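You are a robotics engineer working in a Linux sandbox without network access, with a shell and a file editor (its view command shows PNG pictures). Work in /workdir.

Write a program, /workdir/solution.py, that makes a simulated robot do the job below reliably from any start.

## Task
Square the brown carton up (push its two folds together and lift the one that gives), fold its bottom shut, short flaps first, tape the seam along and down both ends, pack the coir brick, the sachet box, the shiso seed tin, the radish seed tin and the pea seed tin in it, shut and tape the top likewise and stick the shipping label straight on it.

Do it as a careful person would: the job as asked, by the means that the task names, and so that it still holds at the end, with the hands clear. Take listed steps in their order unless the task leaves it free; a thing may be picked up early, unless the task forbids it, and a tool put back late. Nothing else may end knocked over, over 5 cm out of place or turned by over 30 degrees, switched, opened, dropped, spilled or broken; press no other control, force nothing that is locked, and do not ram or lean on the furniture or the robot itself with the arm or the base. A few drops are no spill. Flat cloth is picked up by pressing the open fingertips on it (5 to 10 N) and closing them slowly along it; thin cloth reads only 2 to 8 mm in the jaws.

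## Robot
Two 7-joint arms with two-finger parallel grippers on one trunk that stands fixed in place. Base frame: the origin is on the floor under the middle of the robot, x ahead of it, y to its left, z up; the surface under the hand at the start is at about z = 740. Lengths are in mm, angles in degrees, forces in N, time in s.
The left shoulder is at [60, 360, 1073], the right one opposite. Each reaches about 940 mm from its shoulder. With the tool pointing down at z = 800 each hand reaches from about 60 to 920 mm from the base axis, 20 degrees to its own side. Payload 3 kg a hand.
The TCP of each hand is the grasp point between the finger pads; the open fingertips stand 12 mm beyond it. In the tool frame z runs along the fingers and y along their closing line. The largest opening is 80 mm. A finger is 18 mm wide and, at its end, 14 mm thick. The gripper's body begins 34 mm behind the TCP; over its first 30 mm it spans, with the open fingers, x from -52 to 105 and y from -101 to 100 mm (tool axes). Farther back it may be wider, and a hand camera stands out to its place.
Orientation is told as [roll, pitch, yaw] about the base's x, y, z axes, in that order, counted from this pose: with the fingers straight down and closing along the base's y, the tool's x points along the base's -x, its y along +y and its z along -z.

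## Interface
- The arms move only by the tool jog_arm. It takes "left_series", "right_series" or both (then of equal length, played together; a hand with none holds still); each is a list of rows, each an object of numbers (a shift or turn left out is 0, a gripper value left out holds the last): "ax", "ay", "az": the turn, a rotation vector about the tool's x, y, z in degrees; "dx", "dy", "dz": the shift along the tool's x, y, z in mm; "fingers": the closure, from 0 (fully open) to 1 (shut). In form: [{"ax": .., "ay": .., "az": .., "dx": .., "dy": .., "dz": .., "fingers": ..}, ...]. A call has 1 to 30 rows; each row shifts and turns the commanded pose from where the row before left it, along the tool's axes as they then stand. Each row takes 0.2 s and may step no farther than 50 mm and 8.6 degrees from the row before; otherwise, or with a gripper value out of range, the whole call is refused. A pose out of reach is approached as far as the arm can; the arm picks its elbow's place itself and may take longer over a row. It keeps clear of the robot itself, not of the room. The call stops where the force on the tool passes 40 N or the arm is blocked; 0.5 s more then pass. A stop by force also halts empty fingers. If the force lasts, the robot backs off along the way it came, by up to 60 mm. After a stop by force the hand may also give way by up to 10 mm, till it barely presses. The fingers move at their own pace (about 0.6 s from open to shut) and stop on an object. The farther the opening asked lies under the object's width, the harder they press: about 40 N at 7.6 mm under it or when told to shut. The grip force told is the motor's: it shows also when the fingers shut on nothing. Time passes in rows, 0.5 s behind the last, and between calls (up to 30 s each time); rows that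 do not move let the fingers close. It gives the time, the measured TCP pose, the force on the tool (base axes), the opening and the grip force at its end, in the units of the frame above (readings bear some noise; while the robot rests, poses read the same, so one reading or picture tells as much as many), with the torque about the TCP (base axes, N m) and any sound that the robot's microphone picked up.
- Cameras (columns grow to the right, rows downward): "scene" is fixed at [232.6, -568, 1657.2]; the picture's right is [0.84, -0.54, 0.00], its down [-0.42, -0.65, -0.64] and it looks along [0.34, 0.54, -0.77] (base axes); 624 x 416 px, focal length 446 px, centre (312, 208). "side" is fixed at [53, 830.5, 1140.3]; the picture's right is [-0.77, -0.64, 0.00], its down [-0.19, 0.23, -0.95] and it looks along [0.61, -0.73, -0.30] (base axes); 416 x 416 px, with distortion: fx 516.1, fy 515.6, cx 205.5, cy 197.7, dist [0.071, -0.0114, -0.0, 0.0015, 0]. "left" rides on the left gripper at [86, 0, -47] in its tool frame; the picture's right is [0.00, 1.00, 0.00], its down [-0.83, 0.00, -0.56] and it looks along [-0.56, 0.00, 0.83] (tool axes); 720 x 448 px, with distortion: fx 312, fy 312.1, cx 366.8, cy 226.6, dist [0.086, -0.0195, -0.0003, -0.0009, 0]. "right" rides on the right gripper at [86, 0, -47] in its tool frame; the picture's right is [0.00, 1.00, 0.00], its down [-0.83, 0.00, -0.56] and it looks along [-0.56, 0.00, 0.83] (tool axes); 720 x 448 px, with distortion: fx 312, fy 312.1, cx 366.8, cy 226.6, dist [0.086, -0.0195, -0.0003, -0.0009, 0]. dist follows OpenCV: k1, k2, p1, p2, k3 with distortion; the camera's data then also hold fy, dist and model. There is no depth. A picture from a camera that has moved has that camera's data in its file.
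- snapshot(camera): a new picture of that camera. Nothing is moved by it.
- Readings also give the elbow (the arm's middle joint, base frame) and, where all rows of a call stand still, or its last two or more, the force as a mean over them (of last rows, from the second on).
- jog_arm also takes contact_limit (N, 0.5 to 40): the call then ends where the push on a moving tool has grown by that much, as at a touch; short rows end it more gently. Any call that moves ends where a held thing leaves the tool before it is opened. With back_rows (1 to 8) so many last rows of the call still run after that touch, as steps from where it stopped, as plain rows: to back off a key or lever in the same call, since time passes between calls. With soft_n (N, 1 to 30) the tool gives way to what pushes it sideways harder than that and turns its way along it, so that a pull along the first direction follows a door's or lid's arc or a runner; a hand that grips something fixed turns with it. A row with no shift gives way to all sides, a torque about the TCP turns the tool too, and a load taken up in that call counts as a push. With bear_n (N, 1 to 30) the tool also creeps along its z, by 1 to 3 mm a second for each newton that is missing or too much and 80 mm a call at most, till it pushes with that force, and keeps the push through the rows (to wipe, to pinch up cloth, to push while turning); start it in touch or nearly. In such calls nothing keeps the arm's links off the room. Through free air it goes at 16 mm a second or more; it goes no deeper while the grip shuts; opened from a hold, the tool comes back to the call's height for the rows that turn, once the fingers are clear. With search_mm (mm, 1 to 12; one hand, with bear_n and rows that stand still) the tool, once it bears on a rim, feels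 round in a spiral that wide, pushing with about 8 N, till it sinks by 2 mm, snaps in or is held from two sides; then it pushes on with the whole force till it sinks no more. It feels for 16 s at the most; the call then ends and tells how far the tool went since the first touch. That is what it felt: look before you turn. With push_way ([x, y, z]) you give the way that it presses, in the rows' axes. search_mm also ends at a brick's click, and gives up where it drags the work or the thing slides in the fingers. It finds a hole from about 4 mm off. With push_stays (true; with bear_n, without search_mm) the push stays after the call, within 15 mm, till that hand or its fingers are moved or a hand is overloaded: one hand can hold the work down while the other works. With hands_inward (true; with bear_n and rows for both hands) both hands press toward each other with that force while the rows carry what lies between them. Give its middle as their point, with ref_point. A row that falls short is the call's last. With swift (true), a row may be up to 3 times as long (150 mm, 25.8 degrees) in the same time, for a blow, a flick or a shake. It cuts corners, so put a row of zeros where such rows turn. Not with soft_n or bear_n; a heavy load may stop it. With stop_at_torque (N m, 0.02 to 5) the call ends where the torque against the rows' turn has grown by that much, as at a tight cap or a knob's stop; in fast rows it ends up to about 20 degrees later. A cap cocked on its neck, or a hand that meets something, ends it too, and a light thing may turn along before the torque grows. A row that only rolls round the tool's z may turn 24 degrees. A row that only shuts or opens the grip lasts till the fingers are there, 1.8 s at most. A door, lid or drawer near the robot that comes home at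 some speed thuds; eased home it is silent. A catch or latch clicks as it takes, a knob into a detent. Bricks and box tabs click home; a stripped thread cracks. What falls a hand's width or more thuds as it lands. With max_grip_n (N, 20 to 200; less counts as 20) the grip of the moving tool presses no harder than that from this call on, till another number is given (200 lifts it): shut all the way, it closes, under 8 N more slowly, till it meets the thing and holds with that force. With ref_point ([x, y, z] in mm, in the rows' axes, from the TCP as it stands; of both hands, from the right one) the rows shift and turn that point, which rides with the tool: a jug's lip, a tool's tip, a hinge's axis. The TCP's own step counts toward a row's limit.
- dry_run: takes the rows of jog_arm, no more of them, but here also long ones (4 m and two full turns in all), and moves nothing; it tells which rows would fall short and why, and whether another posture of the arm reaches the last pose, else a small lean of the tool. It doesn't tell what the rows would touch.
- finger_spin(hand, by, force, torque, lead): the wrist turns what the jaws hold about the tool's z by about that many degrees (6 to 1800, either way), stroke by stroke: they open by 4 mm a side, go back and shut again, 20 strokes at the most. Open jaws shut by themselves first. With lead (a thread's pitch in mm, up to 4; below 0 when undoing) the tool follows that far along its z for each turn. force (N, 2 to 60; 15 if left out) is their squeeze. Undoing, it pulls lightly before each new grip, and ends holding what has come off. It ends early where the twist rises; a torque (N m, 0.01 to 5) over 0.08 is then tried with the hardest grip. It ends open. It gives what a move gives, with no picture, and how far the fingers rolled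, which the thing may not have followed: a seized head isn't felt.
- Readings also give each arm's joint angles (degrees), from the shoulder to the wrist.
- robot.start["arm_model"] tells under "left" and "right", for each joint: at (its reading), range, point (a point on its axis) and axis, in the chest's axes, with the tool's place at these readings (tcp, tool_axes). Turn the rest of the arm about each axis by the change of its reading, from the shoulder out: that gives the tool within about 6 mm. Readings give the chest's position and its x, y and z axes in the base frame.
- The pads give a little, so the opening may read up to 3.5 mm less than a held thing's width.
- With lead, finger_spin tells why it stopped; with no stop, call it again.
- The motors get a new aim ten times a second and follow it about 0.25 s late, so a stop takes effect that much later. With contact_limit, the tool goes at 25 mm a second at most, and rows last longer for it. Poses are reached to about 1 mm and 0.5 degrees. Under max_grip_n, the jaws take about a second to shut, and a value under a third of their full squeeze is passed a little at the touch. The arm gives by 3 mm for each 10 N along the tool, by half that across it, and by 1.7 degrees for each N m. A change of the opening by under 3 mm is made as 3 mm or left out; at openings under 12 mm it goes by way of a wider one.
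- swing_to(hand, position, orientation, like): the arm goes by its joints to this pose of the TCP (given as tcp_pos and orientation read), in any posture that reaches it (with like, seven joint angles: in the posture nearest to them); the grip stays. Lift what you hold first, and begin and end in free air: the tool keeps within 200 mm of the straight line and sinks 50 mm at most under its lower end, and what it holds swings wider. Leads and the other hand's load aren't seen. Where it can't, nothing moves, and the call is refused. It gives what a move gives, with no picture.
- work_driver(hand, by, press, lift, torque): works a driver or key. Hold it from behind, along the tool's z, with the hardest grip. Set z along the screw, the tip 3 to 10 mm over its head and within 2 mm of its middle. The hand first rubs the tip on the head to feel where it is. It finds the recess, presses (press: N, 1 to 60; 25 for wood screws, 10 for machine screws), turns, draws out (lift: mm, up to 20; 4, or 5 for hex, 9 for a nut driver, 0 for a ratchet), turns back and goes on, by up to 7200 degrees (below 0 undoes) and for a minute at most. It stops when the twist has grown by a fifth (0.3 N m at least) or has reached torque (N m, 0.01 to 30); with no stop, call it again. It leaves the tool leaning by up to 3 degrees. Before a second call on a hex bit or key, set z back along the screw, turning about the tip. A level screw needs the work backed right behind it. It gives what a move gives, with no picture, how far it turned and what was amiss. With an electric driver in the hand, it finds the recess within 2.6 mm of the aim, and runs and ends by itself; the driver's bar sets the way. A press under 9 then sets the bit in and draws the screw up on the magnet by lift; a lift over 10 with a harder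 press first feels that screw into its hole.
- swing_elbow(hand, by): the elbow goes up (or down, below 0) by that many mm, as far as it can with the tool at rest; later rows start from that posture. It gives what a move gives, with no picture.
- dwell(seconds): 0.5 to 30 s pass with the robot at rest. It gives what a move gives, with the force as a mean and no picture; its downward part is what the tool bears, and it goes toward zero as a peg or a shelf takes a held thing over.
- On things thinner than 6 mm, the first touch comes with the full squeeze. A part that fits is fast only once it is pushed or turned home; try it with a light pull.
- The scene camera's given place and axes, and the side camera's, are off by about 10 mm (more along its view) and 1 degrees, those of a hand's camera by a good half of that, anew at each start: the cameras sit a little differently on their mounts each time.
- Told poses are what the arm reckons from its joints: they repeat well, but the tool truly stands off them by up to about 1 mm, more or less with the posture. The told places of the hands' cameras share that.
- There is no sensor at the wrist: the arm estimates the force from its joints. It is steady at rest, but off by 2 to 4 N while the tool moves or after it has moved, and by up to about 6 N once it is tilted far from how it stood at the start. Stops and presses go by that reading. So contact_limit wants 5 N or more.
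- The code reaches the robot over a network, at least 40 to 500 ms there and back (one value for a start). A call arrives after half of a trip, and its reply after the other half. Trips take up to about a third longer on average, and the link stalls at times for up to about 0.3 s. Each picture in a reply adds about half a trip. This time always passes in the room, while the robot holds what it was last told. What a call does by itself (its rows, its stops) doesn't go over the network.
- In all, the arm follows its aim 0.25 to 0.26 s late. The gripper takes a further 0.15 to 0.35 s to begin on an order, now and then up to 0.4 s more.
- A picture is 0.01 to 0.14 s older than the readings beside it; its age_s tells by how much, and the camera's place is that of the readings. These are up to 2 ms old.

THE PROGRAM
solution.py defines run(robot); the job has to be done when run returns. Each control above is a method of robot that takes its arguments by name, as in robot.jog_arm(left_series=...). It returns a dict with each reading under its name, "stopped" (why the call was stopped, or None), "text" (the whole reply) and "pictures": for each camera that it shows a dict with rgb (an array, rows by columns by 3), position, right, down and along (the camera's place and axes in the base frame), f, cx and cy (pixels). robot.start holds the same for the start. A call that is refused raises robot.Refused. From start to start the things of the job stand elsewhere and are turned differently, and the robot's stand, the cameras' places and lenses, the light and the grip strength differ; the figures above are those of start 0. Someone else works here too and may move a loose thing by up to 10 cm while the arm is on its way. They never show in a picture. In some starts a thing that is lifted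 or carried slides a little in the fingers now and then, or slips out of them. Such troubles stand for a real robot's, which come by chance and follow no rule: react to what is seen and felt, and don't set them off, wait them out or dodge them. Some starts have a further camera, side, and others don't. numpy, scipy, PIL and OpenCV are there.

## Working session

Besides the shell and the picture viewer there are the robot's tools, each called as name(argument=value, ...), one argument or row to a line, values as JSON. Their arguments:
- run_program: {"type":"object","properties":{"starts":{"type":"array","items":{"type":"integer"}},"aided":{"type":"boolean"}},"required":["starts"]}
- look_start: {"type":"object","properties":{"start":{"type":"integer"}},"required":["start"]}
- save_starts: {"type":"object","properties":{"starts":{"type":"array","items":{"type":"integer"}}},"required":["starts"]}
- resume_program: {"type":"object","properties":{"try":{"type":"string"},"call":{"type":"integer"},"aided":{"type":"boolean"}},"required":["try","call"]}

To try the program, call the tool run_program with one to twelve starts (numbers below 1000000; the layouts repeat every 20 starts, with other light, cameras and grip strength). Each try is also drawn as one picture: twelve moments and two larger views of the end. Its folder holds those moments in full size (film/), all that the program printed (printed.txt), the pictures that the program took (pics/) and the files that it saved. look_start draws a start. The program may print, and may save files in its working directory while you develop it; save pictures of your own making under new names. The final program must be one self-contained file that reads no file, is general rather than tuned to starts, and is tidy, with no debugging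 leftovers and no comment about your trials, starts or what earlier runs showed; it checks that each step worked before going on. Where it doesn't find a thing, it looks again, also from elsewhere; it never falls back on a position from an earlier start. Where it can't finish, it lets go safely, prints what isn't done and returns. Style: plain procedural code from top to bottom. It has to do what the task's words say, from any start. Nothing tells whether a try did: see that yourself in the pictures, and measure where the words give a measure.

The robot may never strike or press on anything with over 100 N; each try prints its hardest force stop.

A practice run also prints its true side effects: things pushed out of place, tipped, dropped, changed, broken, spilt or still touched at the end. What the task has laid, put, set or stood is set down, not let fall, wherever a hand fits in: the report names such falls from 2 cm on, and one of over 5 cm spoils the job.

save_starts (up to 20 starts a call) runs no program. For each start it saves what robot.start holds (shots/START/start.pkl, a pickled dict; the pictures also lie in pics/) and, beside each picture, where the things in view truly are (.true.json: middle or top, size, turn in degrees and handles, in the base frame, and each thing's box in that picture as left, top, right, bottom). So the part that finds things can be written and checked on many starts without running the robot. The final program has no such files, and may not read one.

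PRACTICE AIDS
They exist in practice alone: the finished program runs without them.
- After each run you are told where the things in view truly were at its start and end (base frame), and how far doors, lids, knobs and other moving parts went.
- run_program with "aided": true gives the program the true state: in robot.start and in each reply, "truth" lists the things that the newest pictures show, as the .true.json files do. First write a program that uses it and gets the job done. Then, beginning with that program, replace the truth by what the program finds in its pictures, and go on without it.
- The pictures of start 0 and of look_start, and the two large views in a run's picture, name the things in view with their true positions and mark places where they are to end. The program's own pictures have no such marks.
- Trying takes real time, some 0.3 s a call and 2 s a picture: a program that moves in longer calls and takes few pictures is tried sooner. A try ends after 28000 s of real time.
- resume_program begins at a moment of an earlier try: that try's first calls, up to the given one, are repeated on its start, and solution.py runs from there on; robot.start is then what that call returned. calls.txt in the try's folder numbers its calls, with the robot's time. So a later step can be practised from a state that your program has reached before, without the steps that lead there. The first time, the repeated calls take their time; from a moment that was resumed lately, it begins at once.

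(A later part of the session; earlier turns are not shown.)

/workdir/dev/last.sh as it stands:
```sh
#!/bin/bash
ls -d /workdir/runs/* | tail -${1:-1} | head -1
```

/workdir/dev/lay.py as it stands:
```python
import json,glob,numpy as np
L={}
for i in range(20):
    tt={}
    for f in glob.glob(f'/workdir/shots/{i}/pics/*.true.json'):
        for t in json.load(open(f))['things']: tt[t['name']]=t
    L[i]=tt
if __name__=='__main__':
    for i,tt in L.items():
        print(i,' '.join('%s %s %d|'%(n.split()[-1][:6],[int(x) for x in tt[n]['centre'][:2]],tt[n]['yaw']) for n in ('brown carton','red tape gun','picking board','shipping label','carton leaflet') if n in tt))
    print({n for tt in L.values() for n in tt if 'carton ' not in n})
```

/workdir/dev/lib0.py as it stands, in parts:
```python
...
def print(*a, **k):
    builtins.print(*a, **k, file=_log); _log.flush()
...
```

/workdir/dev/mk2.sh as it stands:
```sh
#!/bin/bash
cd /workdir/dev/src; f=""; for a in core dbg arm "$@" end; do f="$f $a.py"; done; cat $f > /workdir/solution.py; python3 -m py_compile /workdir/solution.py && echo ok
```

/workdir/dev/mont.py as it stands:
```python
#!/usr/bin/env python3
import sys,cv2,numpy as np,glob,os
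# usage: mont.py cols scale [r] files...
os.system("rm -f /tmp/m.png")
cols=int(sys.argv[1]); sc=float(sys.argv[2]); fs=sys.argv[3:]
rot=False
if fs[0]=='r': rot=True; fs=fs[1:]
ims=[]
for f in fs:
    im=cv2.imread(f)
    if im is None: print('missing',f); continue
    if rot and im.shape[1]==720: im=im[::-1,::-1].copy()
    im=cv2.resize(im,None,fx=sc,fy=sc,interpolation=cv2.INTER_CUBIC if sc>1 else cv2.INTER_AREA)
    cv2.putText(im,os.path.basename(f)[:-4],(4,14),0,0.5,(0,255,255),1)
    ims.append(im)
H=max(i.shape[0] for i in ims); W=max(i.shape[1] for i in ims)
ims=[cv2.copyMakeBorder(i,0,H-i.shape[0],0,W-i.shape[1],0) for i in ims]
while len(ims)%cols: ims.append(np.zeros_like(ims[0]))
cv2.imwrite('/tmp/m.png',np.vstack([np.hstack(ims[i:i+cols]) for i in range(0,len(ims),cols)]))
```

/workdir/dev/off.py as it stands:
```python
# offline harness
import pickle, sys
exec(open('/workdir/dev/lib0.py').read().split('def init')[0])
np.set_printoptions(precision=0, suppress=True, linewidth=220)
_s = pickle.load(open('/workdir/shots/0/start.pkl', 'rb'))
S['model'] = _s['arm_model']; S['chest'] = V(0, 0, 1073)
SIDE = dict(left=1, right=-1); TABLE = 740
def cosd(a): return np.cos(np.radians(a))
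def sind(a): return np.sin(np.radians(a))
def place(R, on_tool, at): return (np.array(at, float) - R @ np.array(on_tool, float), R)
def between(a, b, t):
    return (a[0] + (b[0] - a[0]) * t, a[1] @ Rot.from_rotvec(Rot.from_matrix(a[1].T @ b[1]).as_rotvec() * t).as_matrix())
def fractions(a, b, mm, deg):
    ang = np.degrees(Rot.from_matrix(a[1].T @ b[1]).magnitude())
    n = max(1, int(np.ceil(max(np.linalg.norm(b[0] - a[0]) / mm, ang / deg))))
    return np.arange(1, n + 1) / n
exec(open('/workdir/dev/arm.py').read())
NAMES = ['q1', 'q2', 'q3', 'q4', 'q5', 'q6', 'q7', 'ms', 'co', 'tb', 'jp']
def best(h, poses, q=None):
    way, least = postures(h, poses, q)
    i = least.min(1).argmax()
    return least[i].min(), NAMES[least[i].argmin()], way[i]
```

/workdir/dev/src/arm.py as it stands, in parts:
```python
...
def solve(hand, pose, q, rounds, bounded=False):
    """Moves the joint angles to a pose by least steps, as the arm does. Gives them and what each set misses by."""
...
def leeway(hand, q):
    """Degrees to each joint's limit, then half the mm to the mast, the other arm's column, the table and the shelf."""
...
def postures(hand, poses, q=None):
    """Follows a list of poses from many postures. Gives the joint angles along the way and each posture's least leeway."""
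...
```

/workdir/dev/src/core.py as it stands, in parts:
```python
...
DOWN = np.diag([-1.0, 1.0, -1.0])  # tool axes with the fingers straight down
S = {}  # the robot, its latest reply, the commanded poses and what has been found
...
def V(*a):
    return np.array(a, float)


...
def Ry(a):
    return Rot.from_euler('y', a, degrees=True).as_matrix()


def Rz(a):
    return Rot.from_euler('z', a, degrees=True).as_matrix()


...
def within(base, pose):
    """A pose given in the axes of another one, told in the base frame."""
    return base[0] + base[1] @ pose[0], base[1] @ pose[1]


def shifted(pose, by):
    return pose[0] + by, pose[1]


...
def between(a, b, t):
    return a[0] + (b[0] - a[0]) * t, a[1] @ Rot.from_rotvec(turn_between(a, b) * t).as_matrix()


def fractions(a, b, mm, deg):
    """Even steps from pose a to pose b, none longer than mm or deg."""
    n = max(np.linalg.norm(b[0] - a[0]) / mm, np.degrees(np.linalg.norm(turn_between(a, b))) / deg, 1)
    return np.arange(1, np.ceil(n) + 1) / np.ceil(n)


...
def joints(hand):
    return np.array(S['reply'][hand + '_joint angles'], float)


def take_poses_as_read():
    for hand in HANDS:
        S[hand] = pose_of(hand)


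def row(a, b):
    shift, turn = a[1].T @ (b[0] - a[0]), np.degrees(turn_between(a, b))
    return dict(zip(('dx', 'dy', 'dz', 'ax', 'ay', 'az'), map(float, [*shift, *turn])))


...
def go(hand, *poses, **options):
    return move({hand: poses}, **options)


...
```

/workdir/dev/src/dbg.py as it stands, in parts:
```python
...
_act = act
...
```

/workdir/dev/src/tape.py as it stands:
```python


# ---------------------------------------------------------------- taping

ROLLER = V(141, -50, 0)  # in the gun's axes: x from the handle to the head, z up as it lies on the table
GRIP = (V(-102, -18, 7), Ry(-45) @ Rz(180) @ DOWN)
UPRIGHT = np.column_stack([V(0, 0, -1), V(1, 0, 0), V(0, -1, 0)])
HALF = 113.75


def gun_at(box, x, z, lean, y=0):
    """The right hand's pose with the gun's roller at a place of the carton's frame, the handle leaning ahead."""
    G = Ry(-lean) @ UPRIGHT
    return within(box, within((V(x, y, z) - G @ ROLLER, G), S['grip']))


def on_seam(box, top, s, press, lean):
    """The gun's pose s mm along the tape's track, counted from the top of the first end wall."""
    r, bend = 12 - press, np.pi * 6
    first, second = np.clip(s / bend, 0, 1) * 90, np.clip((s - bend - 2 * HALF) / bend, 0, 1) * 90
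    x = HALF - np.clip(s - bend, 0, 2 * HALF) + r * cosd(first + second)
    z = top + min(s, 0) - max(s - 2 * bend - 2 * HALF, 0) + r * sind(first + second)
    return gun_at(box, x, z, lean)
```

View /workdir/start0/pics/000_scene.png

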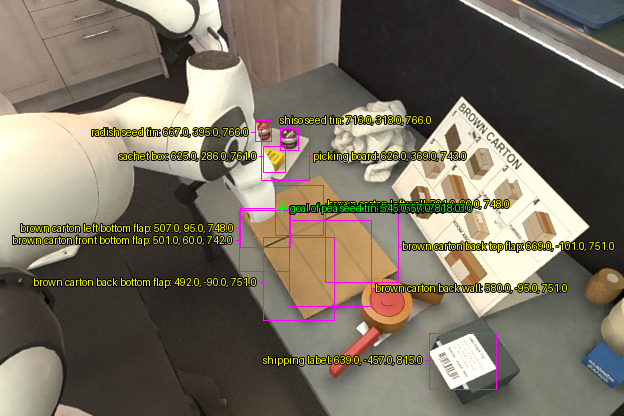

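```bash
cd /workdir/runs/053_start16; ls . film; python3 /workdir/dev/mont.py 2 1.0 g0.png s0.png s1.png c0.png; cat /workdir/dev/gun0.py; python3 - <<'E'
import sys; sys.path.insert(0,'/workdir/dev')
from lay import L
for n in ('red tape gun','shipping label','brown carton','picking board'): print(n, L[16][n])
E
```

```text
.:
c0.pkl
c0.png
calls.txt
film
film.png
g0.pkl
g0.png
log.txt
pics
printed.txt
s0.pkl
s0.png
s1.pkl
s1.png
solution.py

film:
00_337s.png
01_337s.png
02_358s.png
03_358s.png
04_377s.png
05_377s.png
06_398s.png
07_398s.png
08_410s.png
09_410s.png
10_410s.png
11_410s.png
GX, LEAN = -62, 26
GRIP_R = Ry(-LEAN) @ Rz(180) @ R0     # tool axes in the gun's frame
GRIP_P = V(GX, -18, 0)
ROLLER = V(141, -50, 0)
Gv = np.column_stack([V(0, 0, -1), V(1, 0, 0), V(0, -1, 0)])
def gun_pose(roller, lean):
    G = Ry(-lean) @ Gv
    return (roller + G @ (GRIP_P - ROLLER), G @ GRIP_R)
def roller_now():
    G = ori('right') @ GRIP_R.T
    return pos('right') + G @ (ROLLER - GRIP_P)
def gb(tag):
    r = S['r']
    extra = [l for l in r['text'].split('\n') if not l.startswith(('left_', 'right_', 'clock', 'chest', 'left joints', 'right joints'))]
    g = T('red tape gun')
    print(tag, 't=%.0f' % r['clock'], 'roller', roller_now(), 'F', force('right'), 'T', np.round(r['right_torque'], 2).tolist(), 'gun', g and ori('right').T @ (np.array(g['centre']) - pos('right')), r['stopped'] or '', extra or '')
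def seam_way(s, top, press):
    """roller centre (x, z) at path length s: s<0 on the far wall, then round the edge, along the top, round and down the near wall."""
    r = 12 - press; L = 113.75; q = np.pi * 6
    if s < 0: return L + r, top + s
    if s < q: a = s / q * 90; return L + r * cosd(a), top + r * sind(a)
    s -= q
    if s < 2 * L: return L - s, top + r
    s -= 2 * L
    if s < q: a = s / q * 90; return -L - r * sind(a), top + r * cosd(a)
    return -L - r, top - (s - q)Traceback (most recent call last):
  File "<stdin>", line 3, in <module>
KeyError: 'red tape gun'
```

View /tmp/m.png

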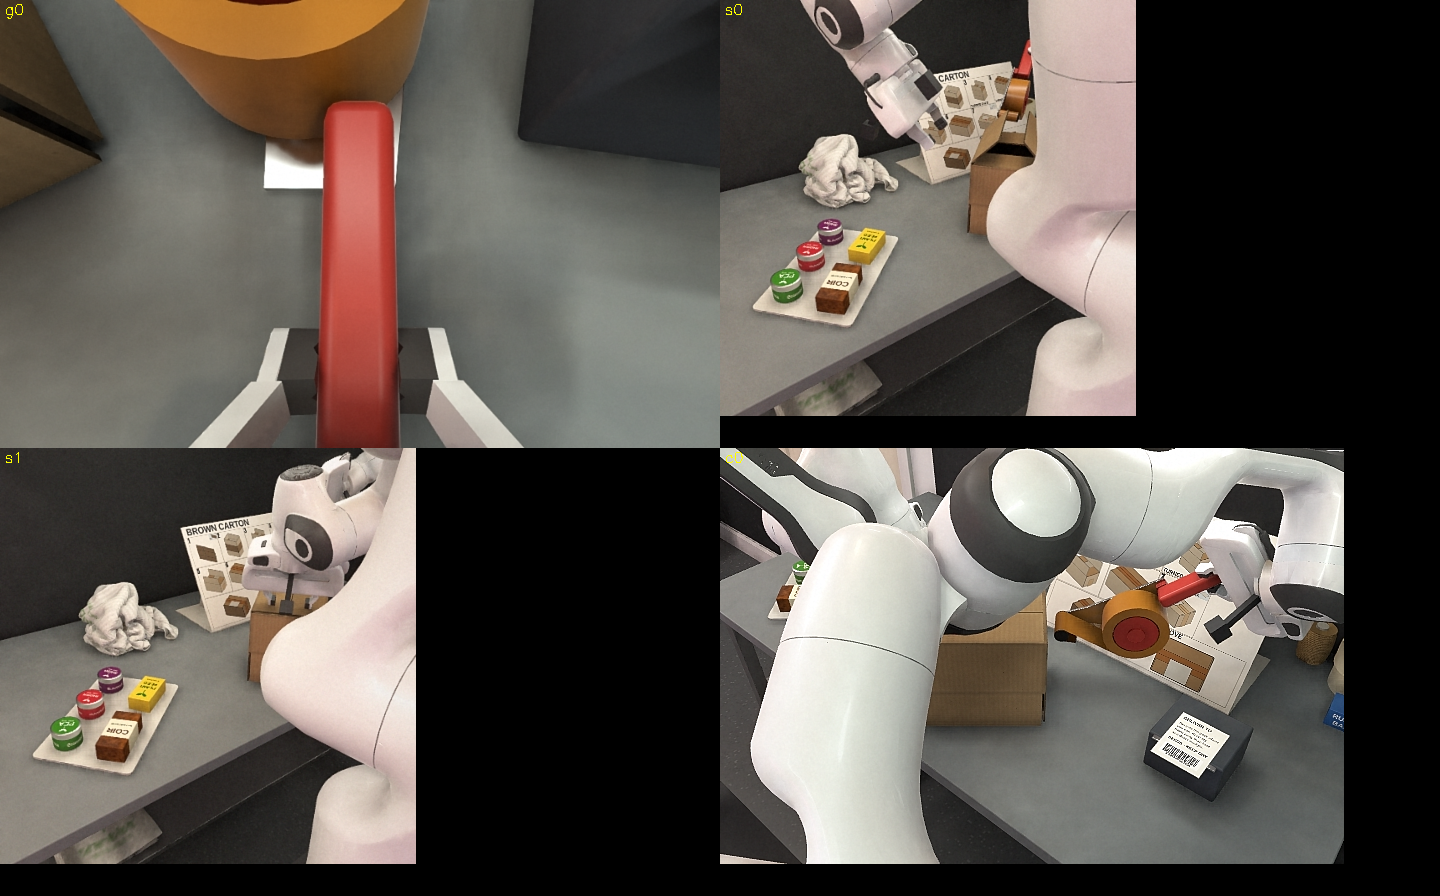

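```bash
cd /workdir/dev; cat > off2.py <<'E'
# offline harness on the src code
import pickle, sys
for _f in ('core', 'arm', 'carry', 'tape'): exec(open('/workdir/dev/src/%s.py' % _f).read())
np.set_printoptions(precision=0, suppress=True, linewidth=220)
_s = pickle.load(open('/workdir/shots/0/start.pkl', 'rb'))
S['model'] = _s['arm_model']; S['chest'] = V(0, 0, 1073); S['shelf'] = 690; S['centre'] = V(555, -35, 0)
LIMITS = ['q1', 'q2', 'q3', 'q4', 'q5', 'q6', 'q7', 'ms', 'co', 'tb', 'sh', 'jp']
trace = print
def best(h, poses, q=None):
    way, least = postures(h, poses, q)
    i = least.min(1).argmax()
    return round(least[i].min()), LIMITS[least[i].argmin()], way[i]
E
cat > k8.py <<'E'
exec(open('off2.py').read())
box = (V(555, -36, 0), Rz(-50)); top = 918.75
for lean, gx in ((45, -102), (26, -62), (35, -75)):
    S['grip'] = (V(gx, -18, 7), Ry(-lean) @ Rz(180) @ DOWN)
    gun = (V(605, -251, 769), Rz(10)); pick = within(gun, S['grip'])
    path = [on_seam(box, top, -45, 0, -55), on_seam(box, top, 0, 0, -55), on_seam(box, top, 30, 0, -25), on_seam(box, top, 200, 0, 15), on_seam(box, top, 245, 0, 40), on_seam(box, top, 265, 0, 65), on_seam(box, top, 315, 0, 65)]
    way, least = postures('right', path)
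    m = least.min(1); seen = []
    print('lean', lean)
    for i in np.argsort(-m):
        if m[i] < 5 or any(abs(way[i, 0] - s).max() < 40 for s in seen): continue
        seen.append(way[i, 0]); print('  tape', round(m[i]), LIMITS[least[i].argmin()], way[i, 0], way[i, -1])
    way, least = postures('right', [shifted(pick, V(0, 0, 150)), pick])
    m = least.min(1); seen = []
    for i in np.argsort(-m):
        if m[i] < 8 or any(abs(way[i, 0] - s).max() < 60 for s in seen): continue
        seen.append(way[i, 0]); print('  pick', round(m[i]), LIMITS[least[i].argmin()], way[i, 0])
E
python3 k8.py; python3 -c "
import pickle; s=pickle.load(open('/workdir/shots/0/start.pkl','rb')); print(s['arm_model']['right']['range'], s['arm_model']['left']['range'])"
```

```text
lean 45
lean 26
  pick 29 q4 [  95.  -44.  -93.  145.  -90.   35. -120.]
  pick 29 q4 [ -85.   43.   86.  145.  -89.   34. -120.]
  pick 13 q6 [-20.  15.  37. 124. 148. -20.  33.]
  pick 11 q6 [  44.   16.  -44.  126. -138.  -22.  -43.]
  pick 9 q6 [   6.    1.    4.  154.    4.   -1. -184.]
lean 35
  tape 12 q2 [113. -87. -98. 106. -22.  32. -15.] [  42.   23.   38.  122. -105.   77.   68.]
  pick 25 q5 [ -90.   51.   88.  149. -110.   36. -108.]
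  pick 24 q5 [  90.  -50.  -92.  149. -110.   35. -108.]
  pick 23 q5 [-80. -19. 101. 145. 111.  10.  89.]
  pick 23 q5 [ 98.  17. -77. 144. 112.   7.  87.]
[[-164.0, 164.0], [-99.0, 99.0], [-164.0, 164.0], [6.0, 174.0], [-164.0, 164.0], [-33.0, 179.0], [-209.0, 119.0]] [[-164.0, 164.0], [-99.0, 99.0], [-164.0, 164.0], [6.0, 174.0], [-164.0, 164.0], [-33.0, 179.0], [-209.0, 119.0]]
```

```bash
cd /workdir/dev; sed -i 's/m\[i\] < 5 or/m[i] < m.max() - 8 or/; s/m\[i\] < 8 or/m[i] < m.max() - 15 or/' k8.py; python3 k8.py; cat k7.py
```

```text
lean 45
  tape -13 co [  7.  39. -21.  89.  82.  83. -61.] [-48. -39. 118. 115. -56.  47.  53.]
  tape -13 co [117. -99. -87.  92. -41.  56.  -4.] [128.  35. -56. 115. -62.  51.  55.]
  tape -13 co [-63.  99.  93.  92. -41.  56.  -4.] [-52. -35. 124. 115. -62.  51.  55.]
  tape -13 co [ 130.  -53. -123.   93.   31.   53.  -44.] [ 46.  27.  38. 113. -94.  85.  61.]
  tape -13 ms [-26.  39.  22.  90.  60.  67. -57.] [-33. -82.  97. 119.  14.  31.   8.]
  tape -14 ms [-152.  -50.  127.   89.  100.   99.  -61.] [ -32. -104.   90.  116.   47.   42.  -13.]
  tape -19 q2 [ 33.  56. -62.  89. 108. 105. -60.] [147. 118. -96. 114.  62.  52. -20.]
  pick 5 q5 [116.  66. -88. 158. 131.  46. 102.]
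  pick 5 q5 [-64. -65.  92. 157. 131.  45. 101.]
  pick 5 q5 [ -97.   67.   87.  157. -131.   45. -104.]
  pick 4 q5 [  82.  -76.  -94.  158. -132.   52. -110.]
  pick -3 q5 [  86.  -16.  -85.  147. -153.   12.  -44.]
  pick -3 q5 [-64.  -9.  79. 146. 161.  10.  28.]
  pick -3 q5 [ -94.   14.   96.  147. -155.   11.  -40.]
lean 26
  tape 0 q6 [-70.  96.  82. 112. -37.  21.  -7.] [-34. -81.  95. 133. -28.  -2.  47.]
  tape 0 q6 [110. -97. -98. 112. -39.  21.  -6.] [146.  81. -85. 133. -29.  -2.  48.]
  tape -1 q6 [ 41.  46. -57. 109. 121.  90. -71.] [128.  64. -55. 109. 106. -33. -94.]
  tape -2 ms [-139.  -46.  124.  109.  120.   90.  -71.] [-51. -65. 124. 108. 108. -32. -95.]
  tape -2 q6 [-64.  68.  75. 112.  33.  20. -56.] [-53. -63. 127. 109. 104. -34. -93.]
  tape -3 q6 [ 116.  -69. -105.  112.   32.   20.  -55.] [127.  62. -53. 109. 103. -35. -92.]
  tape -5 ms [ 131.  -44. -127.  108.   72.   39.  -76.] [131.  69. -59. 107. 115. -29. -99.]
  tape -6 ms [-48.  43.  52. 108.  74.  40. -76.] [ -48.  -70.  119.  107.  119.  -27. -102.]
  pick 29 q4 [  95.  -44.  -93.  145.  -90.   35. -120.]
  pick 29 q4 [ -85.   43.   86.  145.  -89.   34. -120.]
lean 35
  tape 12 q2 [113. -87. -98. 106. -22.  32. -15.] [  42.   23.   38.  122. -105.   77.   68.]
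  pick 25 q5 [ -90.   51.   88.  149. -110.   36. -108.]
  pick 24 q5 [  90.  -50.  -92.  149. -110.   35. -108.]
  pick 23 q5 [-80. -19. 101. 145. 111.  10.  89.]
  pick 23 q5 [ 98.  17. -77. 144. 112.   7.  87.]
from off import *
ROLLER = V(141, -50, 0)
Gv = np.column_stack([V(0, 0, -1), V(1, 0, 0), V(0, -1, 0)])
def gp(g,o,psi,x,z,lean):
    G=Rz(psi)@Ry(-lean)@Gv
    return (V(*o,0)+Rz(psi)@V(x,0,z)+G@(V(g[0],-18,0)-ROLLER), G@Ry(-g[1])@Rz(180)@R0)
from multiprocessing import Pool
def job(a):
    y,psi=a; s='y %4d psi %d: '%a; l0,l1=-55,56
    for x in (440,480,520,560,600,640):
      rs=[]
      for top in (919,847):
        P=[gp((-95,45),(x,y),psi,*a) for a in ((126,top-40,l0),(126,top,l0),(100,top+12,-20),(-60,top+12,10),(-114,top+12,40),(-126,top-10,l1),(-126,top-55,l1))]
        rs.append(best('right',P)[:2])
      s+=' %3.0f/%s'%min(rs)
    return s
with Pool(2) as p:
    for s in p.map(job,[(y,psi) for y in (-80,-20,40,100) for psi in (-30,-38,-46,-54,-62)]): print(s)
```

```bash
cd /workdir/dev; nproc; cat > k9.py <<'E'
exec(open('off2.py').read())
from multiprocessing import Pool
def job(a):
    L, y, psi = a; s = 'L %d y %4d psi %d: ' % a; l0, l1 = -50, 60
    S['grip'] = (V(-42, -18, 7), Ry(-L) @ Rz(180) @ DOWN)
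    for x in (440, 520, 600):
        rs = []; S['shelf'] = x + 70
        for top in (919, 847):
            box = (V(x, y, 0), Rz(psi))
            path = [on_seam(box, top, s_, 0, l) for s_, l in ((-35, l0), (0, l0), (30, -25), (200, 15), (245, 40), (265, l1), (315, l1))]
            rs.append(best('right', path))
        r = min(rs, key=lambda r: r[0])
        s += ' %3.0f/%s q5=%4.0f' % (r[0], r[1], r[2][0, 4])
    return s
with Pool(2) as p:
    for s in p.map(job, [(L, y, psi) for L in (0, 15, 30) for y in (-100, 0) for psi in (-20, -35, -50, -65, -80, -95)]): print(s)
E
time python3 k9.py
```

```text
2
L 0 y -100 psi -20:  -17/q7 q5= 175 -11/q2 q5=-168  -4/q5 q5= 140
L 0 y -100 psi -35:  -15/q5 q5= 173 -20/q5 q5= 175 -23/q2 q5=-168
L 0 y -100 psi -50:  -22/q5 q5=-167 -21/q5 q5= 171 -16/q5 q5= 172
L 0 y -100 psi -65:  -19/q5 q5=-172 -20/q5 q5=-180 -22/q5 q5=-174
L 0 y -100 psi -80:  -23/q5 q5= 170 -22/q5 q5= 173 -19/q5 q5= 177
L 0 y -100 psi -95:  -17/q5 q5=-129 -19/q6 q5=-143 -32/q5 q5= 161
L 0 y    0 psi -20:  -19/q5 q5= 174 -17/q5 q5=  96 -10/q7 q5= 142
L 0 y    0 psi -35:  -21/q5 q5= 171 -14/q5 q5=-161 -26/q7 q5= 141
L 0 y    0 psi -50:  -19/q5 q5=-175 -24/q5 q5= 168 -21/q5 q5= 170
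L 0 y    0 psi -65:  -19/q5 q5= 174 -15/q5 q5= 176 -15/q5 q5= 174
L 0 y    0 psi -80:  -26/co q5=-143 -15/q2 q5= 150 -30/q5 q5=-194
L 0 y    0 psi -95:  -18/q2 q5= 167 -25/q2 q5= 180 -25/q5 q5= 157
L 15 y -100 psi -20:  -22/q5 q5=-171 -27/q5 q5=  80 -21/q5 q5=  55
L 15 y -100 psi -35:   -8/q5 q5= 140 -15/q5 q5= 153 -20/q2 q5= 163
L 15 y -100 psi -50:    4/q5 q5=-136   1/q6 q5=-136  -9/q6 q5=-157
L 15 y -100 psi -65:    0/q2 q5=-149   1/q2 q5=-155   3/q5 q5=-129
L 15 y -100 psi -80:   -7/q2 q5=-167  -9/q2 q5=-170  -9/q2 q5=-170
L 15 y -100 psi -95:  -34/q5 q5= 161 -35/q5 q5=-183 -24/q5 q5=-188
L 15 y    0 psi -20:  -14/q2 q5= 157 -24/q5 q5= 164 -22/q5 q5=  61
L 15 y    0 psi -35:    0/q6 q5=-142 -11/q5 q5= 147 -15/q2 q5= 153
L 15 y    0 psi -50:    1/q2 q5=-146   3/q5 q5=-144   1/q6 q5=-123
L 15 y    0 psi -65:   -8/q2 q5=-169  -7/q2 q5=-167  -1/q5 q5= 157
L 15 y    0 psi -80:  -36/q1 q5=-182 -20/q5 q5=-184 -18/q5 q5=-182
L 15 y    0 psi -95:  -32/q5 q5= 196 -21/q5 q5= 158 -31/q5 q5=-195
L 30 y -100 psi -20:   -1/q4 q5= 109  -9/ms q5= 134 -99/jp q5=   6
L 30 y -100 psi -35:    8/q4 q5= 111   4/q2 q5= 116  -2/q5 q5= 125
L 30 y -100 psi -50:   -4/q6 q5=-160  -4/ms q5= 123  -8/ms q5= 127
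L 30 y -100 psi -65:   10/q2 q5= -70   5/q6 q5=-125  -1/q6 q5=-134
L 30 y -100 psi -80:   -2/co q5=-116  11/q2 q5=-145  13/q2 q5=-147
L 30 y -100 psi -95:   -6/q4 q5=-164   0/q2 q5=-161   0/q2 q5=-163
L 30 y    0 psi -20:    2/q2 q5= 117  -3/q2 q5= 126 -99/jp q5= 163
L 30 y    0 psi -35:   -2/ms q5= 129  -3/ms q5= 128  -7/ms q5= 131
L 30 y    0 psi -50:    6/q2 q5= -65  -3/q7 q5=-151   7/ms q5= 114
L 30 y    0 psi -65:  -27/co q5=-123  -7/co q5= -78   8/q6 q5=-117
L 30 y    0 psi -80:  -31/co q5=-150   2/q2 q5=-159   4/q2 q5=-156
L 30 y    0 psi -95:  -30/q5 q5= 194 -12/q5 q5=-176 -99/jp q5= 164
real	0m15.237s
user	0m27.403s
sys	0m0.109s
```

```bash
cd /workdir/runs; for d in 029* 03* 04*; do n=$(cat $d/printed.txt $d/log.txt 2>/dev/null | grep -c roller); echo -n "$d:$n "; done; echo; for d in 03[0-6]*; do echo $d; cat $d/printed.txt $d/log.txt 2>/dev/null | grep roller | cut -c1-170 | awk 'NR%2==1' | head -9; done
```

```text
029_start16:0 030_start16:11 031_start16:0 032_start16:11 033_start16:21 034_start16:0 035_start16:0 036_start16:1 037_start16:46 038_start16:11 039_start16:0 040_start16:0 041_start16:0 042_start16:29 043_start16:0 044_start16:0 045_start16:0 046_start16:0 047_start16:0 048_start16:0 049_start16:0 
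030_start16
near t=280 roller [681.9  91.2 864.7] F [ 0.3  1.5 -1.9] T [-0.17, 0.33, 0.03] gun [ 53.3 -16.5  28.8]  
press 2 t=285 roller [681.   90.8 864.5] F [ 1.1 -0.4 -2.4] T [-0.12, -0.26, -0.17] gun [ 53.8 -16.6  29. ]  
s -35 t=291 roller [678.8  91.  882.9] F [ 2.9  1.4 -2.6] T [-0.13, -0.2, -0.07] gun [ 53.6 -17.7  27.9]  
s 0 t=297 roller [676.8  91.2 918.7] F [ 1.5 -0.4 -1.5] T [0.03, -0.01, -0.06] gun [ 54.  -17.8  28.1]  
s 19 t=302 roller [670.   90.7 928.1] F [ 2.2 -0.1  0.6] T [0.11, -0.11, -0.07] gun [ 53.6 -17.3  28.3]  
s 60 t=309 roller [624.4  90.6 929.8] F [1.3 0.8 6. ] T [-0.36, 0.35, 0.1] gun [ 53.5 -17.6  28.1]  
031_start16
032_start16
near t=280 roller [681.8  89.5 858.8] F [ 0.4  1.5 -1.7] T [-0.17, 0.36, 0.08] gun [ 53.4 -16.8  29. ]  
s -45 p 7 t=286 roller [677.1  89.3 873.2] F [ 3.9  1.5 -3.3] T [-0.21, -0.31, -0.08] gun [ 53.3 -18.5  28. ]  
s -25 p 12 t=292 roller [671.7  89.8 893.3] F [ 3.1 -0.3 -2.9] T [-0.08, -0.39, -0.18] gun [ 53.5 -19.9  27.8]  
s 5 p 8 t=299 roller [671.7  89.3 921.5] F [ 0.3  0.6 -1.3] T [-0.17, 0.03, -0.15] gun [ 53.7 -18.7  28.3]  
s 19 p 4 t=304 roller [669.7  90.  928.1] F [3.3 0.9 0.8] T [-0.04, -0.09, 0.08] gun [ 54.6 -18.3  28.2]  ['heard: rip']
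s 60 p 4 t=311 roller [633.8  91.  930.3] F [5.1 1.  7.2] T [0.11, -0.53, 0.07] gun [ 50.5 -27.5  26.4]  
033_start16
x 30 t=326 roller [582.9  90.5 929.6] F [2.3 0.1 5.1] T [0.06, 0.5, 0.07] gun [ 53.6 -16.7  28. ]  ['heard: rip']
x -10 t=329 roller [543.1  90.1 929.7] F [1.4 0.6 5.4] T [0.01, 0.48, -0.01] gun [ 53.6 -17.3  28.3]  ['heard: rip']
x -60 t=332 roller [494.2  90.1 929.7] F [ 1.2 -0.3  9.9] T [-0.04, 0.39, -0.01] gun [ 53.5 -17.4  28.4]  ['heard: rip, rip']
x -105 t=336 roller [449.4  89.3 929.4] F [ 1.5  1.1 10. ] T [-0.23, 0.46, -0.06] gun [ 53.4 -17.2  27.9]  ['heard: rip']
x -130 t=340 roller [424.8  90.4 928.2] F [ 0.2  0.3 -1.1] T [-0.2, 0.35, -0.01] gun [ 54.2 -17.4  28.4]  
x -160 t=344 roller [394.6  89.9 927. ] F [ 0.2  1.8 -1.8] T [-0.12, 0.32, -0.07] gun [ 53.9 -16.6  28.8]  
x -189 t=347 roller [365.6  89.7 927. ] F [ 0.   0.6 -2.1] T [0.09, 0.32, -0.03] gun [ 54.2 -17.6  28.1]  
a 15 t=351 roller [368.1  89.9 908. ] F [-0.3  1.3 -0.4] T [-0.18, 0.21, -0.02] gun [ 53.9 -17.1  28.7]  
a 40 t=355 roller [383.4  90.3 879.2] F [ 0.4 -0.1 -2. ] T [-0.05, 0.19, -0.15] gun [ 54.3 -16.8  28.4]  
034_start16
035_start16
036_start16
ready t=30 roller [ 661.2 -110.7  849.8] F [-1.1  0.2 -2. ] T [-0.09, 0.22, -0.21] gun [ 56.8 -16.6  27.5]  
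```

```bash
cd /workdir/runs; for d in 033* 037* 038* 042*; do echo $d; cat $d/printed.txt $d/log.txt 2>/dev/null | grep roller | cut -c1-150 | awk 'NR%3==0' | tail -10; done; python3 /workdir/dev/mont.py 3 0.8 033_start16/*.png >/dev/null; ls 033_start16 037_start16 042_start16
```

```text
033_start16
x -10 t=329 roller [543.1  90.1 929.7] F [1.4 0.6 5.4] T [0.01, 0.48, -0.01] gun [ 53.6 -17.3  28.3]  ['heard: rip']
   rest t=334 roller [494.2  90.1 929.7] F [ 1.  -0.4 10. ] T [-0.04, 0.4, -0.02] gun [ 53.5 -17.4  28.4]  
x -130 t=340 roller [424.8  90.4 928.2] F [ 0.2  0.3 -1.1] T [-0.2, 0.35, -0.01] gun [ 54.2 -17.4  28.4]  
   rest t=345 roller [394.5  90.  927.1] F [ 0.1  1.7 -1.7] T [-0.12, 0.32, -0.07] gun [ 54.  -16.7  28.6]  
a 15 t=351 roller [368.1  89.9 908. ] F [-0.3  1.3 -0.4] T [-0.18, 0.21, -0.02] gun [ 53.9 -17.1  28.7]  
a 50 t=357 roller [390.1  90.7 874.3] F [-6.3  1.  13. ] T [-0.2, 0.71, -0.28] gun [ 54.8 -14.5  27.2]  
away t=367 roller [304.3  -0.8 995.6] F [ 0.3  0.3 -1.7] T [-0.2, 0.37, 0.09] gun [ 50.5 -16.9  26.3]  ['heard: snap']
037_start16
  x470 y-110 p-100 l0 t=64 roller [ 469.1 -111.1  865.4] F [ 0.  -0.4 -2. ] T [-0.1, 0.3, -0.08] gun [ 57.2 -17.3  26.9]  
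  x665 y-40 p-10 l60 t=75 roller [662.7 -42.1 773.9] F [-2.   1.5 -2.2] T [-0.07, 0.65, -0.13] gun [ 56.9 -16.6  27.1]  
  x600 y-40 p3 l30 t=83 roller [600.7 -41.2 764.1] F [-0.6  1.4  3.7] T [-0.22, 0.01, -0.15] gun [ 56.3 -18.9  27.3]  
  x600 y-40 p3 l-25 t=91 roller [598.5 -40.9 762.1] F [-1.8 -0.6  0.6] T [-0.09, 0.33, -0.14] gun [ 56.2 -15.9  26.3]  
  x600 y-40 p-3 l-38 t=96 roller [600.  -40.2 765.8] F [ 0.1  0.  -2.5] T [-0.03, 0.09, -0.07] gun [ 56.1 -17.   27. ]  
  x600 y-40 p-15 l-38 t=100 roller [598.1 -40.1 779.2] F [ 0.5  0.  -2.6] T [0.09, -0.01, -0.06] gun [ 55.6 -18.1  26.8]  
  x600 y-40 p-60 l-38 t=106 roller [599.2 -39.9 823.3] F [ 0.2  0.1 -3.3] T [0.08, 0.01, 0.03] gun [ 55.1 -17.5  26.4]  
  x530 y-40 p4 l-30 t=113 roller [525.6 -40.3 764.3] F [ 0.2 -0.6  2.7] T [0.09, 0.52, -0.15] gun [ 56.1 -17.6  26.9]  
  x450 y-40 p-20 l-30 t=119 roller [447.5 -40.7 785.3] F [ 0.8  0.8 -2.1] T [-0.06, -0.09, 0.04] gun [ 55.4 -17.7  27. ]  
  x370 y-40 p-100 l-30 t=127 roller [367.7 -39.8 866.5] F [ 0.2 -0.2 -2.9] T [0.02, 0.05, -0.04] gun [ 55.6 -17.7  27.2]  
038_start16
s -50 p 7 t=283 roller [674.7  88.9 846.3] F [ 4.7 -0.1 -1.7] T [-0.09, -0.45, 0.01] gun [ 53.7 -19.4  28.2]  
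s -8 p 10 t=287 roller [657.4  89.1 884.8] F [ 4.  -0.7 -2.3] T [0.1, -0.55, -0.01] gun [ 53.  -24.8  27.1]  ['heard: rip']
s 19 p 3 t=293 roller [649.6  88.4 902.2] F [ 5.1  0.  -2.9] T [-0.06, -0.43, -0.07] gun [ 52.4 -26.5  26. ]  ['heard: rip']
042_start16
free t=284 roller [653.5  89.9 935.6] F [ 0.   1.7 -2.4] T [-0.15, 0.26, -0.07] gun [ 53.5 -17.5  28.6]  
x 78 p 0.7 l 0 t=287 roller [631.6  90.5 930.6] F [ 0.4  1.  -2.9] T [-0.06, 0.35, -0.17] gun [ 53.3 -17.4  28.9]  
x 34 p 1.4 l 0 t=291 roller [587.6  89.6 929.5] F [0.1 0.  0.3] T [-0.21, 0.27, -0.05] gun [ 53.4 -17.4  28.5]  
x 12 p 2.8 l 0 t=295 roller [564.9  89.8 929.5] F [ 0.4 -0.3  5.1] T [-0.08, 0.27, 0.04] gun [ 53.5 -16.9  28.3]  
x -32 p 3.5 l 0 t=298 roller [522.2  89.9 929.5] F [1.5 0.1 8.5] T [-0.3, 0.44, 0.1] gun [ 53.4 -16.6  28.4]  ['heard: rip']
x -32 p 3.0 l -32 t=309 roller [521.8  90.2 928.4] F [ 0.2  0.3 -0.8] T [-0.05, 0.31, 0.1] gun [ 53.7 -17.2  28.2]  
x -32 p -3.0 l -42 t=315 roller [523.1  90.8 931.8] F [-1.  -0.6 -0.6] T [-0.11, 0.21, -0.22] gun [ 53.9 -16.8  28. ]  
x -32 p -25.0 l -42 t=320 roller [522.3  90.8 956.3] F [-0.3  0.2 -3.5] T [0.07, -0.12, -0.18] gun [ 54.  -17.1  28. ]  
x -32 p -80.0 l -42 t=326 roller [ 521.9   91.5 1011.4] F [ 0.2  0.2 -3.6] T [0.08, 0.03, -0.07] gun [ 53.1 -19.5  27.9]  
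033_start16:
c0.pkl
c0.png
c1.pkl
c1.png
c2.pkl
c2.png
c3.pkl
c3.png
c30.pkl
c30.png
c50.pkl
c50.png
calls.txt
film
film.png
l0.pkl
l0.png
l1.pkl
l1.png
l2.pkl
l2.png
log.txt
pics
printed.txt
solution.py

037_start16:
c0.pkl
c0.png
c1.pkl
c1.png
calls.txt
film
film.png
l0.pkl
l0.png
log.txt
pics
printed.txt
solution.py

042_start16:
c0.pkl
c0.png
c1.pkl
c1.png
calls.txt
film
film.png
log.txt
pics
printed.txt
solution.py
```

```bash
cd /workdir/dev; cat >> off2.py <<'E'
def free_best(h, poses, n=500, jump=22):
    """best least leeway with the elbow free"""
    low, high = np.transpose(S['model'][h]['range']); rng = np.random.default_rng(1)
    st = [poses[0]] + [between(a, b, t) for a, b in zip(poses, poses[1:]) for t in fractions(a, b, 50, 8)]
    val = None; hist = []
    for p in st:
        q, miss = solve(h, p, low + (high - low) * rng.uniform(0.05, 0.95, (n, 7)), 25, bounded=True)
        if val is not None:
            keep = np.argsort(-val)[:n]
            q2, m2 = solve(h, p, prev[keep] + rng.normal(0, 4, (len(keep), 7)), 5); q, miss = np.vstack([q, q2]), np.r_[miss, m2]
        q = q[miss < 2]; lw = leeway(h, q); l = lw.min(1)
        ok = l > -10; q, l, lw = q[ok], l[ok], lw[ok]
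        if len(q) == 0: return -99, '--', None
        if val is None: val = l; arg = None
        else:
            c = np.where(abs(q[:, None] - prev[None]).max(2) < jump, val[None], -99); arg = c.argmax(1)
            val = np.minimum(l, c.max(1))
        prev = q; hist.append((q, arg, lw))
    i = val.argmax(); b = val[i]; way = []; lws = []
    for q, arg, lw in hist[::-1]:
        way.append(q[i]); lws.append(lw[i])
        if arg is not None: i = arg[i]
    return round(b), LIMITS[np.min(lws, 0).argmin()], np.array(way[::-1])
E
cat > k10.py <<'E'
exec(open('off2.py').read())
from multiprocessing import Pool
def job(a):
    L, y, psi = a; s = 'L %d y %4d psi %d: ' % a; l0, l1 = -65, 70
    S['grip'] = (V(-42, -18, 7), Ry(-L) @ Rz(180) @ DOWN)
    for x in (440, 600):
        S['shelf'] = x + 70
        for top in (919, 847):
            box = (V(x, y, 0), Rz(psi))
            path = [on_seam(box, top, s_, 0, l) for s_, l in ((-30, l0), (0, l0), (30, -25), (200, 15), (245, 40), (265, l1), (315, l1))]
            r = free_best('right', path, 300)
            s += ' %3.0f/%s' % (r[0], r[1]) + (' q5=%4.0f' % r[2][0, 4] if r[2] is not None else '')
    return s
with Pool(2) as p:
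    for s in p.map(job, [(L, y, psi) for L in (15, 30) for y in (-100, 0) for psi in (-20, -35, -50, -65, -80, -95)]): print(s)
E
export OMP_NUM_THREADS=1; time python3 k10.py
```

```text
L 15 y -100 psi -20:   -7/q4 q5=  43 -99/-- -99/-- -99/--
L 15 y -100 psi -35:    5/q2 q5=  65   0/q2 q5=  34   1/q5 q5=  72 -99/--
L 15 y -100 psi -50:    6/q2 q5=   0  -8/tb q5=-159   7/q2 q5=  29 -99/ms q5= 147
L 15 y -100 psi -65:    6/q2 q5= 102   1/q5 q5= 113  11/q6 q5=-119  -2/ms q5= 145
L 15 y -100 psi -80:    2/ms q5= 129  -4/q5 q5= 127   7/ms q5= 130   0/q5 q5= 153
L 15 y -100 psi -95:  -99/-- -99/--  -3/q5 q5= 157 -99/--
L 15 y    0 psi -20:    6/q2 q5=  77  -5/q5 q5=  47 -99/-- -99/--
L 15 y    0 psi -35:    7/q2 q5=  27   3/q2 q5=  24   8/q5 q5=  38 -99/ms q5= 146
L 15 y    0 psi -50:   11/q2 q5=-109  -6/q2 q5= 132  -6/ms q5= 140  -9/q2 q5= 127
L 15 y    0 psi -65:  -99/-- -99/--   0/ms q5= 142  -7/q2 q5= 147
L 15 y    0 psi -80:  -99/-- -99/--   4/q5 q5= 159 -99/q5 q5= 149
L 15 y    0 psi -95:  -99/-- -99/ms q5=-135 -99/-- -99/--
L 30 y -100 psi -20:    9/q5 q5=  72   1/q5 q5=  74 -99/-- -99/--
L 30 y -100 psi -35:   14/q4 q5=  42   9/q2 q5=  42  20/q1 q5=  25  16/q2 q5=  27
L 30 y -100 psi -50:   20/q4 q5=  61  12/q4 q5=  46  28/q2 q5=  71  13/q2 q5=  51
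L 30 y -100 psi -65:   10/co q5=   6   5/q2 q5= -18  15/q2 q5=  19   4/q2 q5=   2
L 30 y -100 psi -80:  -99/-- -99/--  18/ms q5= 104  13/ms q5= 120
L 30 y -100 psi -95:    0/q4 q5=-153  -6/q4 q5= 123  22/q4 q5= 136  14/q5 q5= 131
L 30 y    0 psi -20:   17/q4 q5=  18   6/q2 q5=  22 -99/-- -99/--
L 30 y    0 psi -35:   20/ms q5=  46   9/q2 q5=  31  17/q1 q5=  17   4/q2 q5=  38
L 30 y    0 psi -50:    5/co q5=  23   5/co q5=  -1  26/q2 q5=  64  11/q2 q5=  43
L 30 y    0 psi -65:  -99/-- -99/--   8/ms q5= 131   2/ms q5= 138
L 30 y    0 psi -80:  -99/-- -99/--  22/ms q5= 124  18/ms q5= 130
L 30 y    0 psi -95:  -99/-- -99/-- -99/-- -99/--
real	0m52.724s
user	1m40.798s
sys	0m0.203s
```

```bash
cd /workdir/dev/src; sed -i 's/^GRIP = .*/GRIP = (V(-44, -18, 3), Ry(-30) @ Rz(180) @ DOWN)/' tape.py; cat > t5.py <<'E'
def trial():
    S['shelf'] = 690; S['centre'] = V(555, -36, 0); S['grip'] = GRIP
    go('left', (V(420, 520, 1000), DOWN))
    for top in (919, 847):
        box = (V(555, -36, 0), Rz(-50))
        path = [on_seam(box, top, s_, 0, l) for s_, l in ((-30, -65), (0, -65), (30, -45), (80, -25), (140, -5), (200, 15), (245, 45), (265, 70), (315, 70))]
        way, least = postures('right', path[:4]); m = least.min(1); seen = []
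        for i in np.argsort(-m):
            if m[i] < 10 or any(abs(way[i, 0] - s).max() < 45 for s in seen): continue
            seen.append(way[i, 0])
            if len(seen) > 6: break
            turn = Rot.from_matrix(path[0][1] @ DOWN).as_euler('xyz', degrees=True)
            try: _act('swing_to', hand='right', position=(path[0][0] + V(0, 0, 0)).tolist(), orientation=turn.tolist(), like=way[i, 0].tolist())
            except S['robot'].Refused as e:
                trace('refused', way[i, 0].round(), str(e)[:200]); continue
            take_poses_as_read()
            w, l = postures('right', path, joints('right')[None])
            trace('top', top, 'want', way[i, 0].round(), 'got', joints('right').round(), 'model end', w[0, -1].round(), round(l.min()), LIMITS[l.argmin()])
            r = S['robot'].dry_run(right_series=[row(a, b) for a, b in zip([S['right']] + path, path)])
            trace('    ', r['text'][:400].replace('\n', ' | '))
E
../mk2.sh carry tape t5
```

```text
ok
```

run_program(
  starts=[16],
  aided=true,
)

```text
start 16: the program ran to its end; ended at 48 s after 21 calls; force stops 2, the hardest at 56 N; side effects: kit label feed is still touched; picture: runs/054_start16/film.png
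truly, at the start (base frame, mm): brown carton middle [560.0, 105.0, 742.0], turned -90.0 degrees; coir brick middle [514.0, 429.0, 763.0], turned 44.0 degrees; brown carton inside top [515.0, 105.0, 818.0], turned -90.0 degrees; sachet box middle [606.0, 323.0, 761.0], turned 37.0 degrees; shiso seed tin middle [691.0, 368.0, 766.0], turned 33.0 degrees; radish seed tin middle [631.0, 438.0, 766.0], turned 43.0 degrees; pea seed tin middle [571.0, 507.0, 766.0], turned 53.0 degrees; shipping label middle [622.0, -400.0, 815.0], turned -90.0 degrees; brown carton back bottom flap middle [471.0, -45.0, 751.0], turned to 0.0 degrees (shut 90.0, open 0.0); brown carton right bottom flap middle [475.0, -80.0, 744.0], turned to -0.0 degrees (shut 90.0, open 0.0); brown carton back wall middle [560.0, -45.0, 751.0], turned to 178.0 degrees (shut 90.0, open 0.0); brown carton right wall middle [560.0, -80.0, 744.0], turned to 2.0 degrees (shut 90.0, open 0.0); picking board middle [595.0, 406.0, 743.0], turned 41.0 degrees; brown carton back top flap middle [649.0, -45.0, 751.0], turned to 0.0 degrees (shut 90.0, open 0.0); brown carton right top flap middle [645.0, -80.0, 744.0], turned to -0.0 degrees (shut 90.0, open 0.0); brown carton front bottom flap middle [471.0, 105.0, 742.0], turned to 0.0 degrees (shut 90.0, open 0.0)
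truly, at the end (base frame, mm): brown carton middle [560.0, 105.0, 742.0], turned -90.0 degrees; coir brick middle [514.0, 429.0, 763.0], turned 44.0 degrees; brown carton inside top [515.0, 105.0, 818.0], turned -90.0 degrees; sachet box middle [606.0, 323.0, 761.0], turned 37.0 degrees; shiso seed tin middle [691.0, 368.0, 766.0], turned 33.0 degrees; radish seed tin middle [631.0, 438.0, 766.0], turned 43.0 degrees; pea seed tin middle [571.0, 507.0, 766.0], turned 53.0 degrees; shipping label middle [622.0, -401.0, 815.0], turned -91.0 degrees; carton leaflet middle [885.0, -190.0, 873.0], turned -90.0 degrees; red tape gun middle [605.0, -250.0, 769.0], turned 10.0 degrees; label feeder middle [655.0, -402.0, 777.0], turned -91.0 degrees; brown carton right top flap middle [645.0, -80.0, 744.0], turned to -0.0 degrees (shut 90.0, open 0.0); brown carton back top flap middle [649.0, -45.0, 751.0], turned to 0.0 degrees (shut 90.0, open 0.0); brown carton right wall middle [560.0, -80.0, 744.0], turned to 2.0 degrees (shut 90.0, open 0.0); brown carton back wall middle [560.0, -45.0, 751.0], turned to 178.0 degrees (shut 90.0, open 0.0); picking board middle [595.0, 406.0, 743.0], turned 41.0 degrees
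truly, parts that move: brown carton back bottom flap turns from 90 (shut) to 0 (open) degrees: 0 at the start, 0 to 0 on the way, 0 at the end; brown carton right bottom flap turns from 90 (shut) to 0 (open) degrees: -0 at the start, -0 to -0 on the way, -0 at the end; brown carton back wall turns from 90 (shut) to 0 (open) degrees: 178 at the start, 178 to 178 on the way, 178 at the end; brown carton right wall turns from 90 (shut) to 0 (open) degrees: 2 at the start, 2 to 2 on the way, 2 at the end; brown carton back top flap turns from 90 (shut) to 0 (open) degrees: 0 at the start, 0 to 0 on the way, 0 at the end; brown carton right top flap turns from 90 (shut) to 0 (open) degrees: -0 at the start, -0 to -0 on the way, -0 at the end; brown carton front bottom flap turns from 90 (shut) to 0 (open) degrees: 0 at the start, 0 to 0 on the way, 0 at the end
```

```bash
cd /workdir; cat $(dev/last.sh)/log.txt
```

```text
top 919 want [-48.  50.  52. 104.  65.  44. -65.] got [-47.  49.  51. 104.  66.  45. -66.] model end [ -59.  -65.  131.  102.  110.  -40. -104.] -8 q6
     right hand would fall short: row 8, 9 (row 8: the arm would meet the robot's body; short by 54.0 mm and 13.0 degrees; another posture of the arm reaches the last pose)
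top 919 want [ -6.  36.  -1. 103.  94.  71. -70.] got [ -6.  36.   0. 103.  94.  70. -70.] model end [ -46. -105.   82.   99.  231.  -32. -200.] -67 q5
     right hand would fall short: row 8, 9 (row 8: the arm would meet the robot's body; short by 44.0 mm and 11.0 degrees; another posture of the arm reaches the last pose)
top 919 want [ 33.  48. -48. 104. 117.  94. -64.] got [ 32.  47. -48. 104. 116.  93. -64.] model end [  58.   22.   17.  125.  250.   71. -287.] -99 jp
     right hand would fall short: row 8, 9 (row 8: the arm would meet the robot's body; short by 54.0 mm and 13.0 degrees; another posture of the arm reaches the last pose)
top 919 want [ 126.  -57. -120.  105.   55.   38.  -61.] got [ 124.  -60. -117.  106.   51.   36.  -59.] model end [ 230.  -58. -142.  100.   56.  -92. -112.] -66 q1
     right hand would fall short: row 8, 9 (row 8: the arm would meet the robot's body; short by 55.0 mm and 14.0 degrees; another posture of the arm reaches the last pose)
top 919 want [-135.  -64.  113.  106.  134.  108.  -57.] got [-135.  -63.  114.  106.  133.  107.  -57.] model end [ -28. -124.   97.  124.   83.   30.  -33.] -25 q2
     right hand would fall short: row 8, 9 (row 8: the arm would meet the other arm; short by 74.0 mm and 19.0 degrees; another posture of the arm reaches the last pose)
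top 919 want [-64.  77.  74. 109.  19.  26. -40.] got [-64.  77.  74. 108.  19.  26. -40.] model end [-71. -55. 147. 104.  95. -52. -98.] -19 q6
     right hand would fall short: row 8, 9 (row 8: the arm would meet the robot's body; short by 54.0 mm and 13.0 degrees; another posture of the arm reaches the last pose)
top 847 want [ 32.  59. -48. 101. 124.  98. -67.] got [-58.  71.  66. 106.  26.  34. -33.] model end [  56.   65.   31.   95.   55.  -91. -106.] -58 q6
     right hand would fall short: row 6, 8 (row 6: joint 6 at its end (1 is at the shoulder); short by 42.0 mm and 7.0 degrees; another posture of the arm reaches the last pose)
top 847 want [-41.  55.  42. 100.  69.  47. -72.] got [-52.  62.  60. 106.  35.  35. -39.] model end [  53.   67.   34.   95.   52.  -93. -108.] -60 q6
     right hand would fall short: row 8, 9 (row 8: the arm would meet the robot's body; short by 88.0 mm and 23.0 degrees; another posture of the arm reaches the last pose)
top 847 want [ 132.  -62. -127.  101.   58.   40.  -68.] got [ 131.  -61. -126.  101.   52.   37.  -64.] model end [ 226.  -73. -135.   93.   43.  -98. -115.] -66 q6
     right hand would fall short: row 8, 9 (row 8: the arm would meet the robot's body; short by 65.0 mm and 16.0 degrees; another posture of the arm reaches the last pose)
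refused [-137.  -71.  118.  103.  139.  108.  -60.] it found no way there; nothing moved
refused [-61.  83.  69. 105.  19.  26. -46.] it found no way there; nothing moved
```

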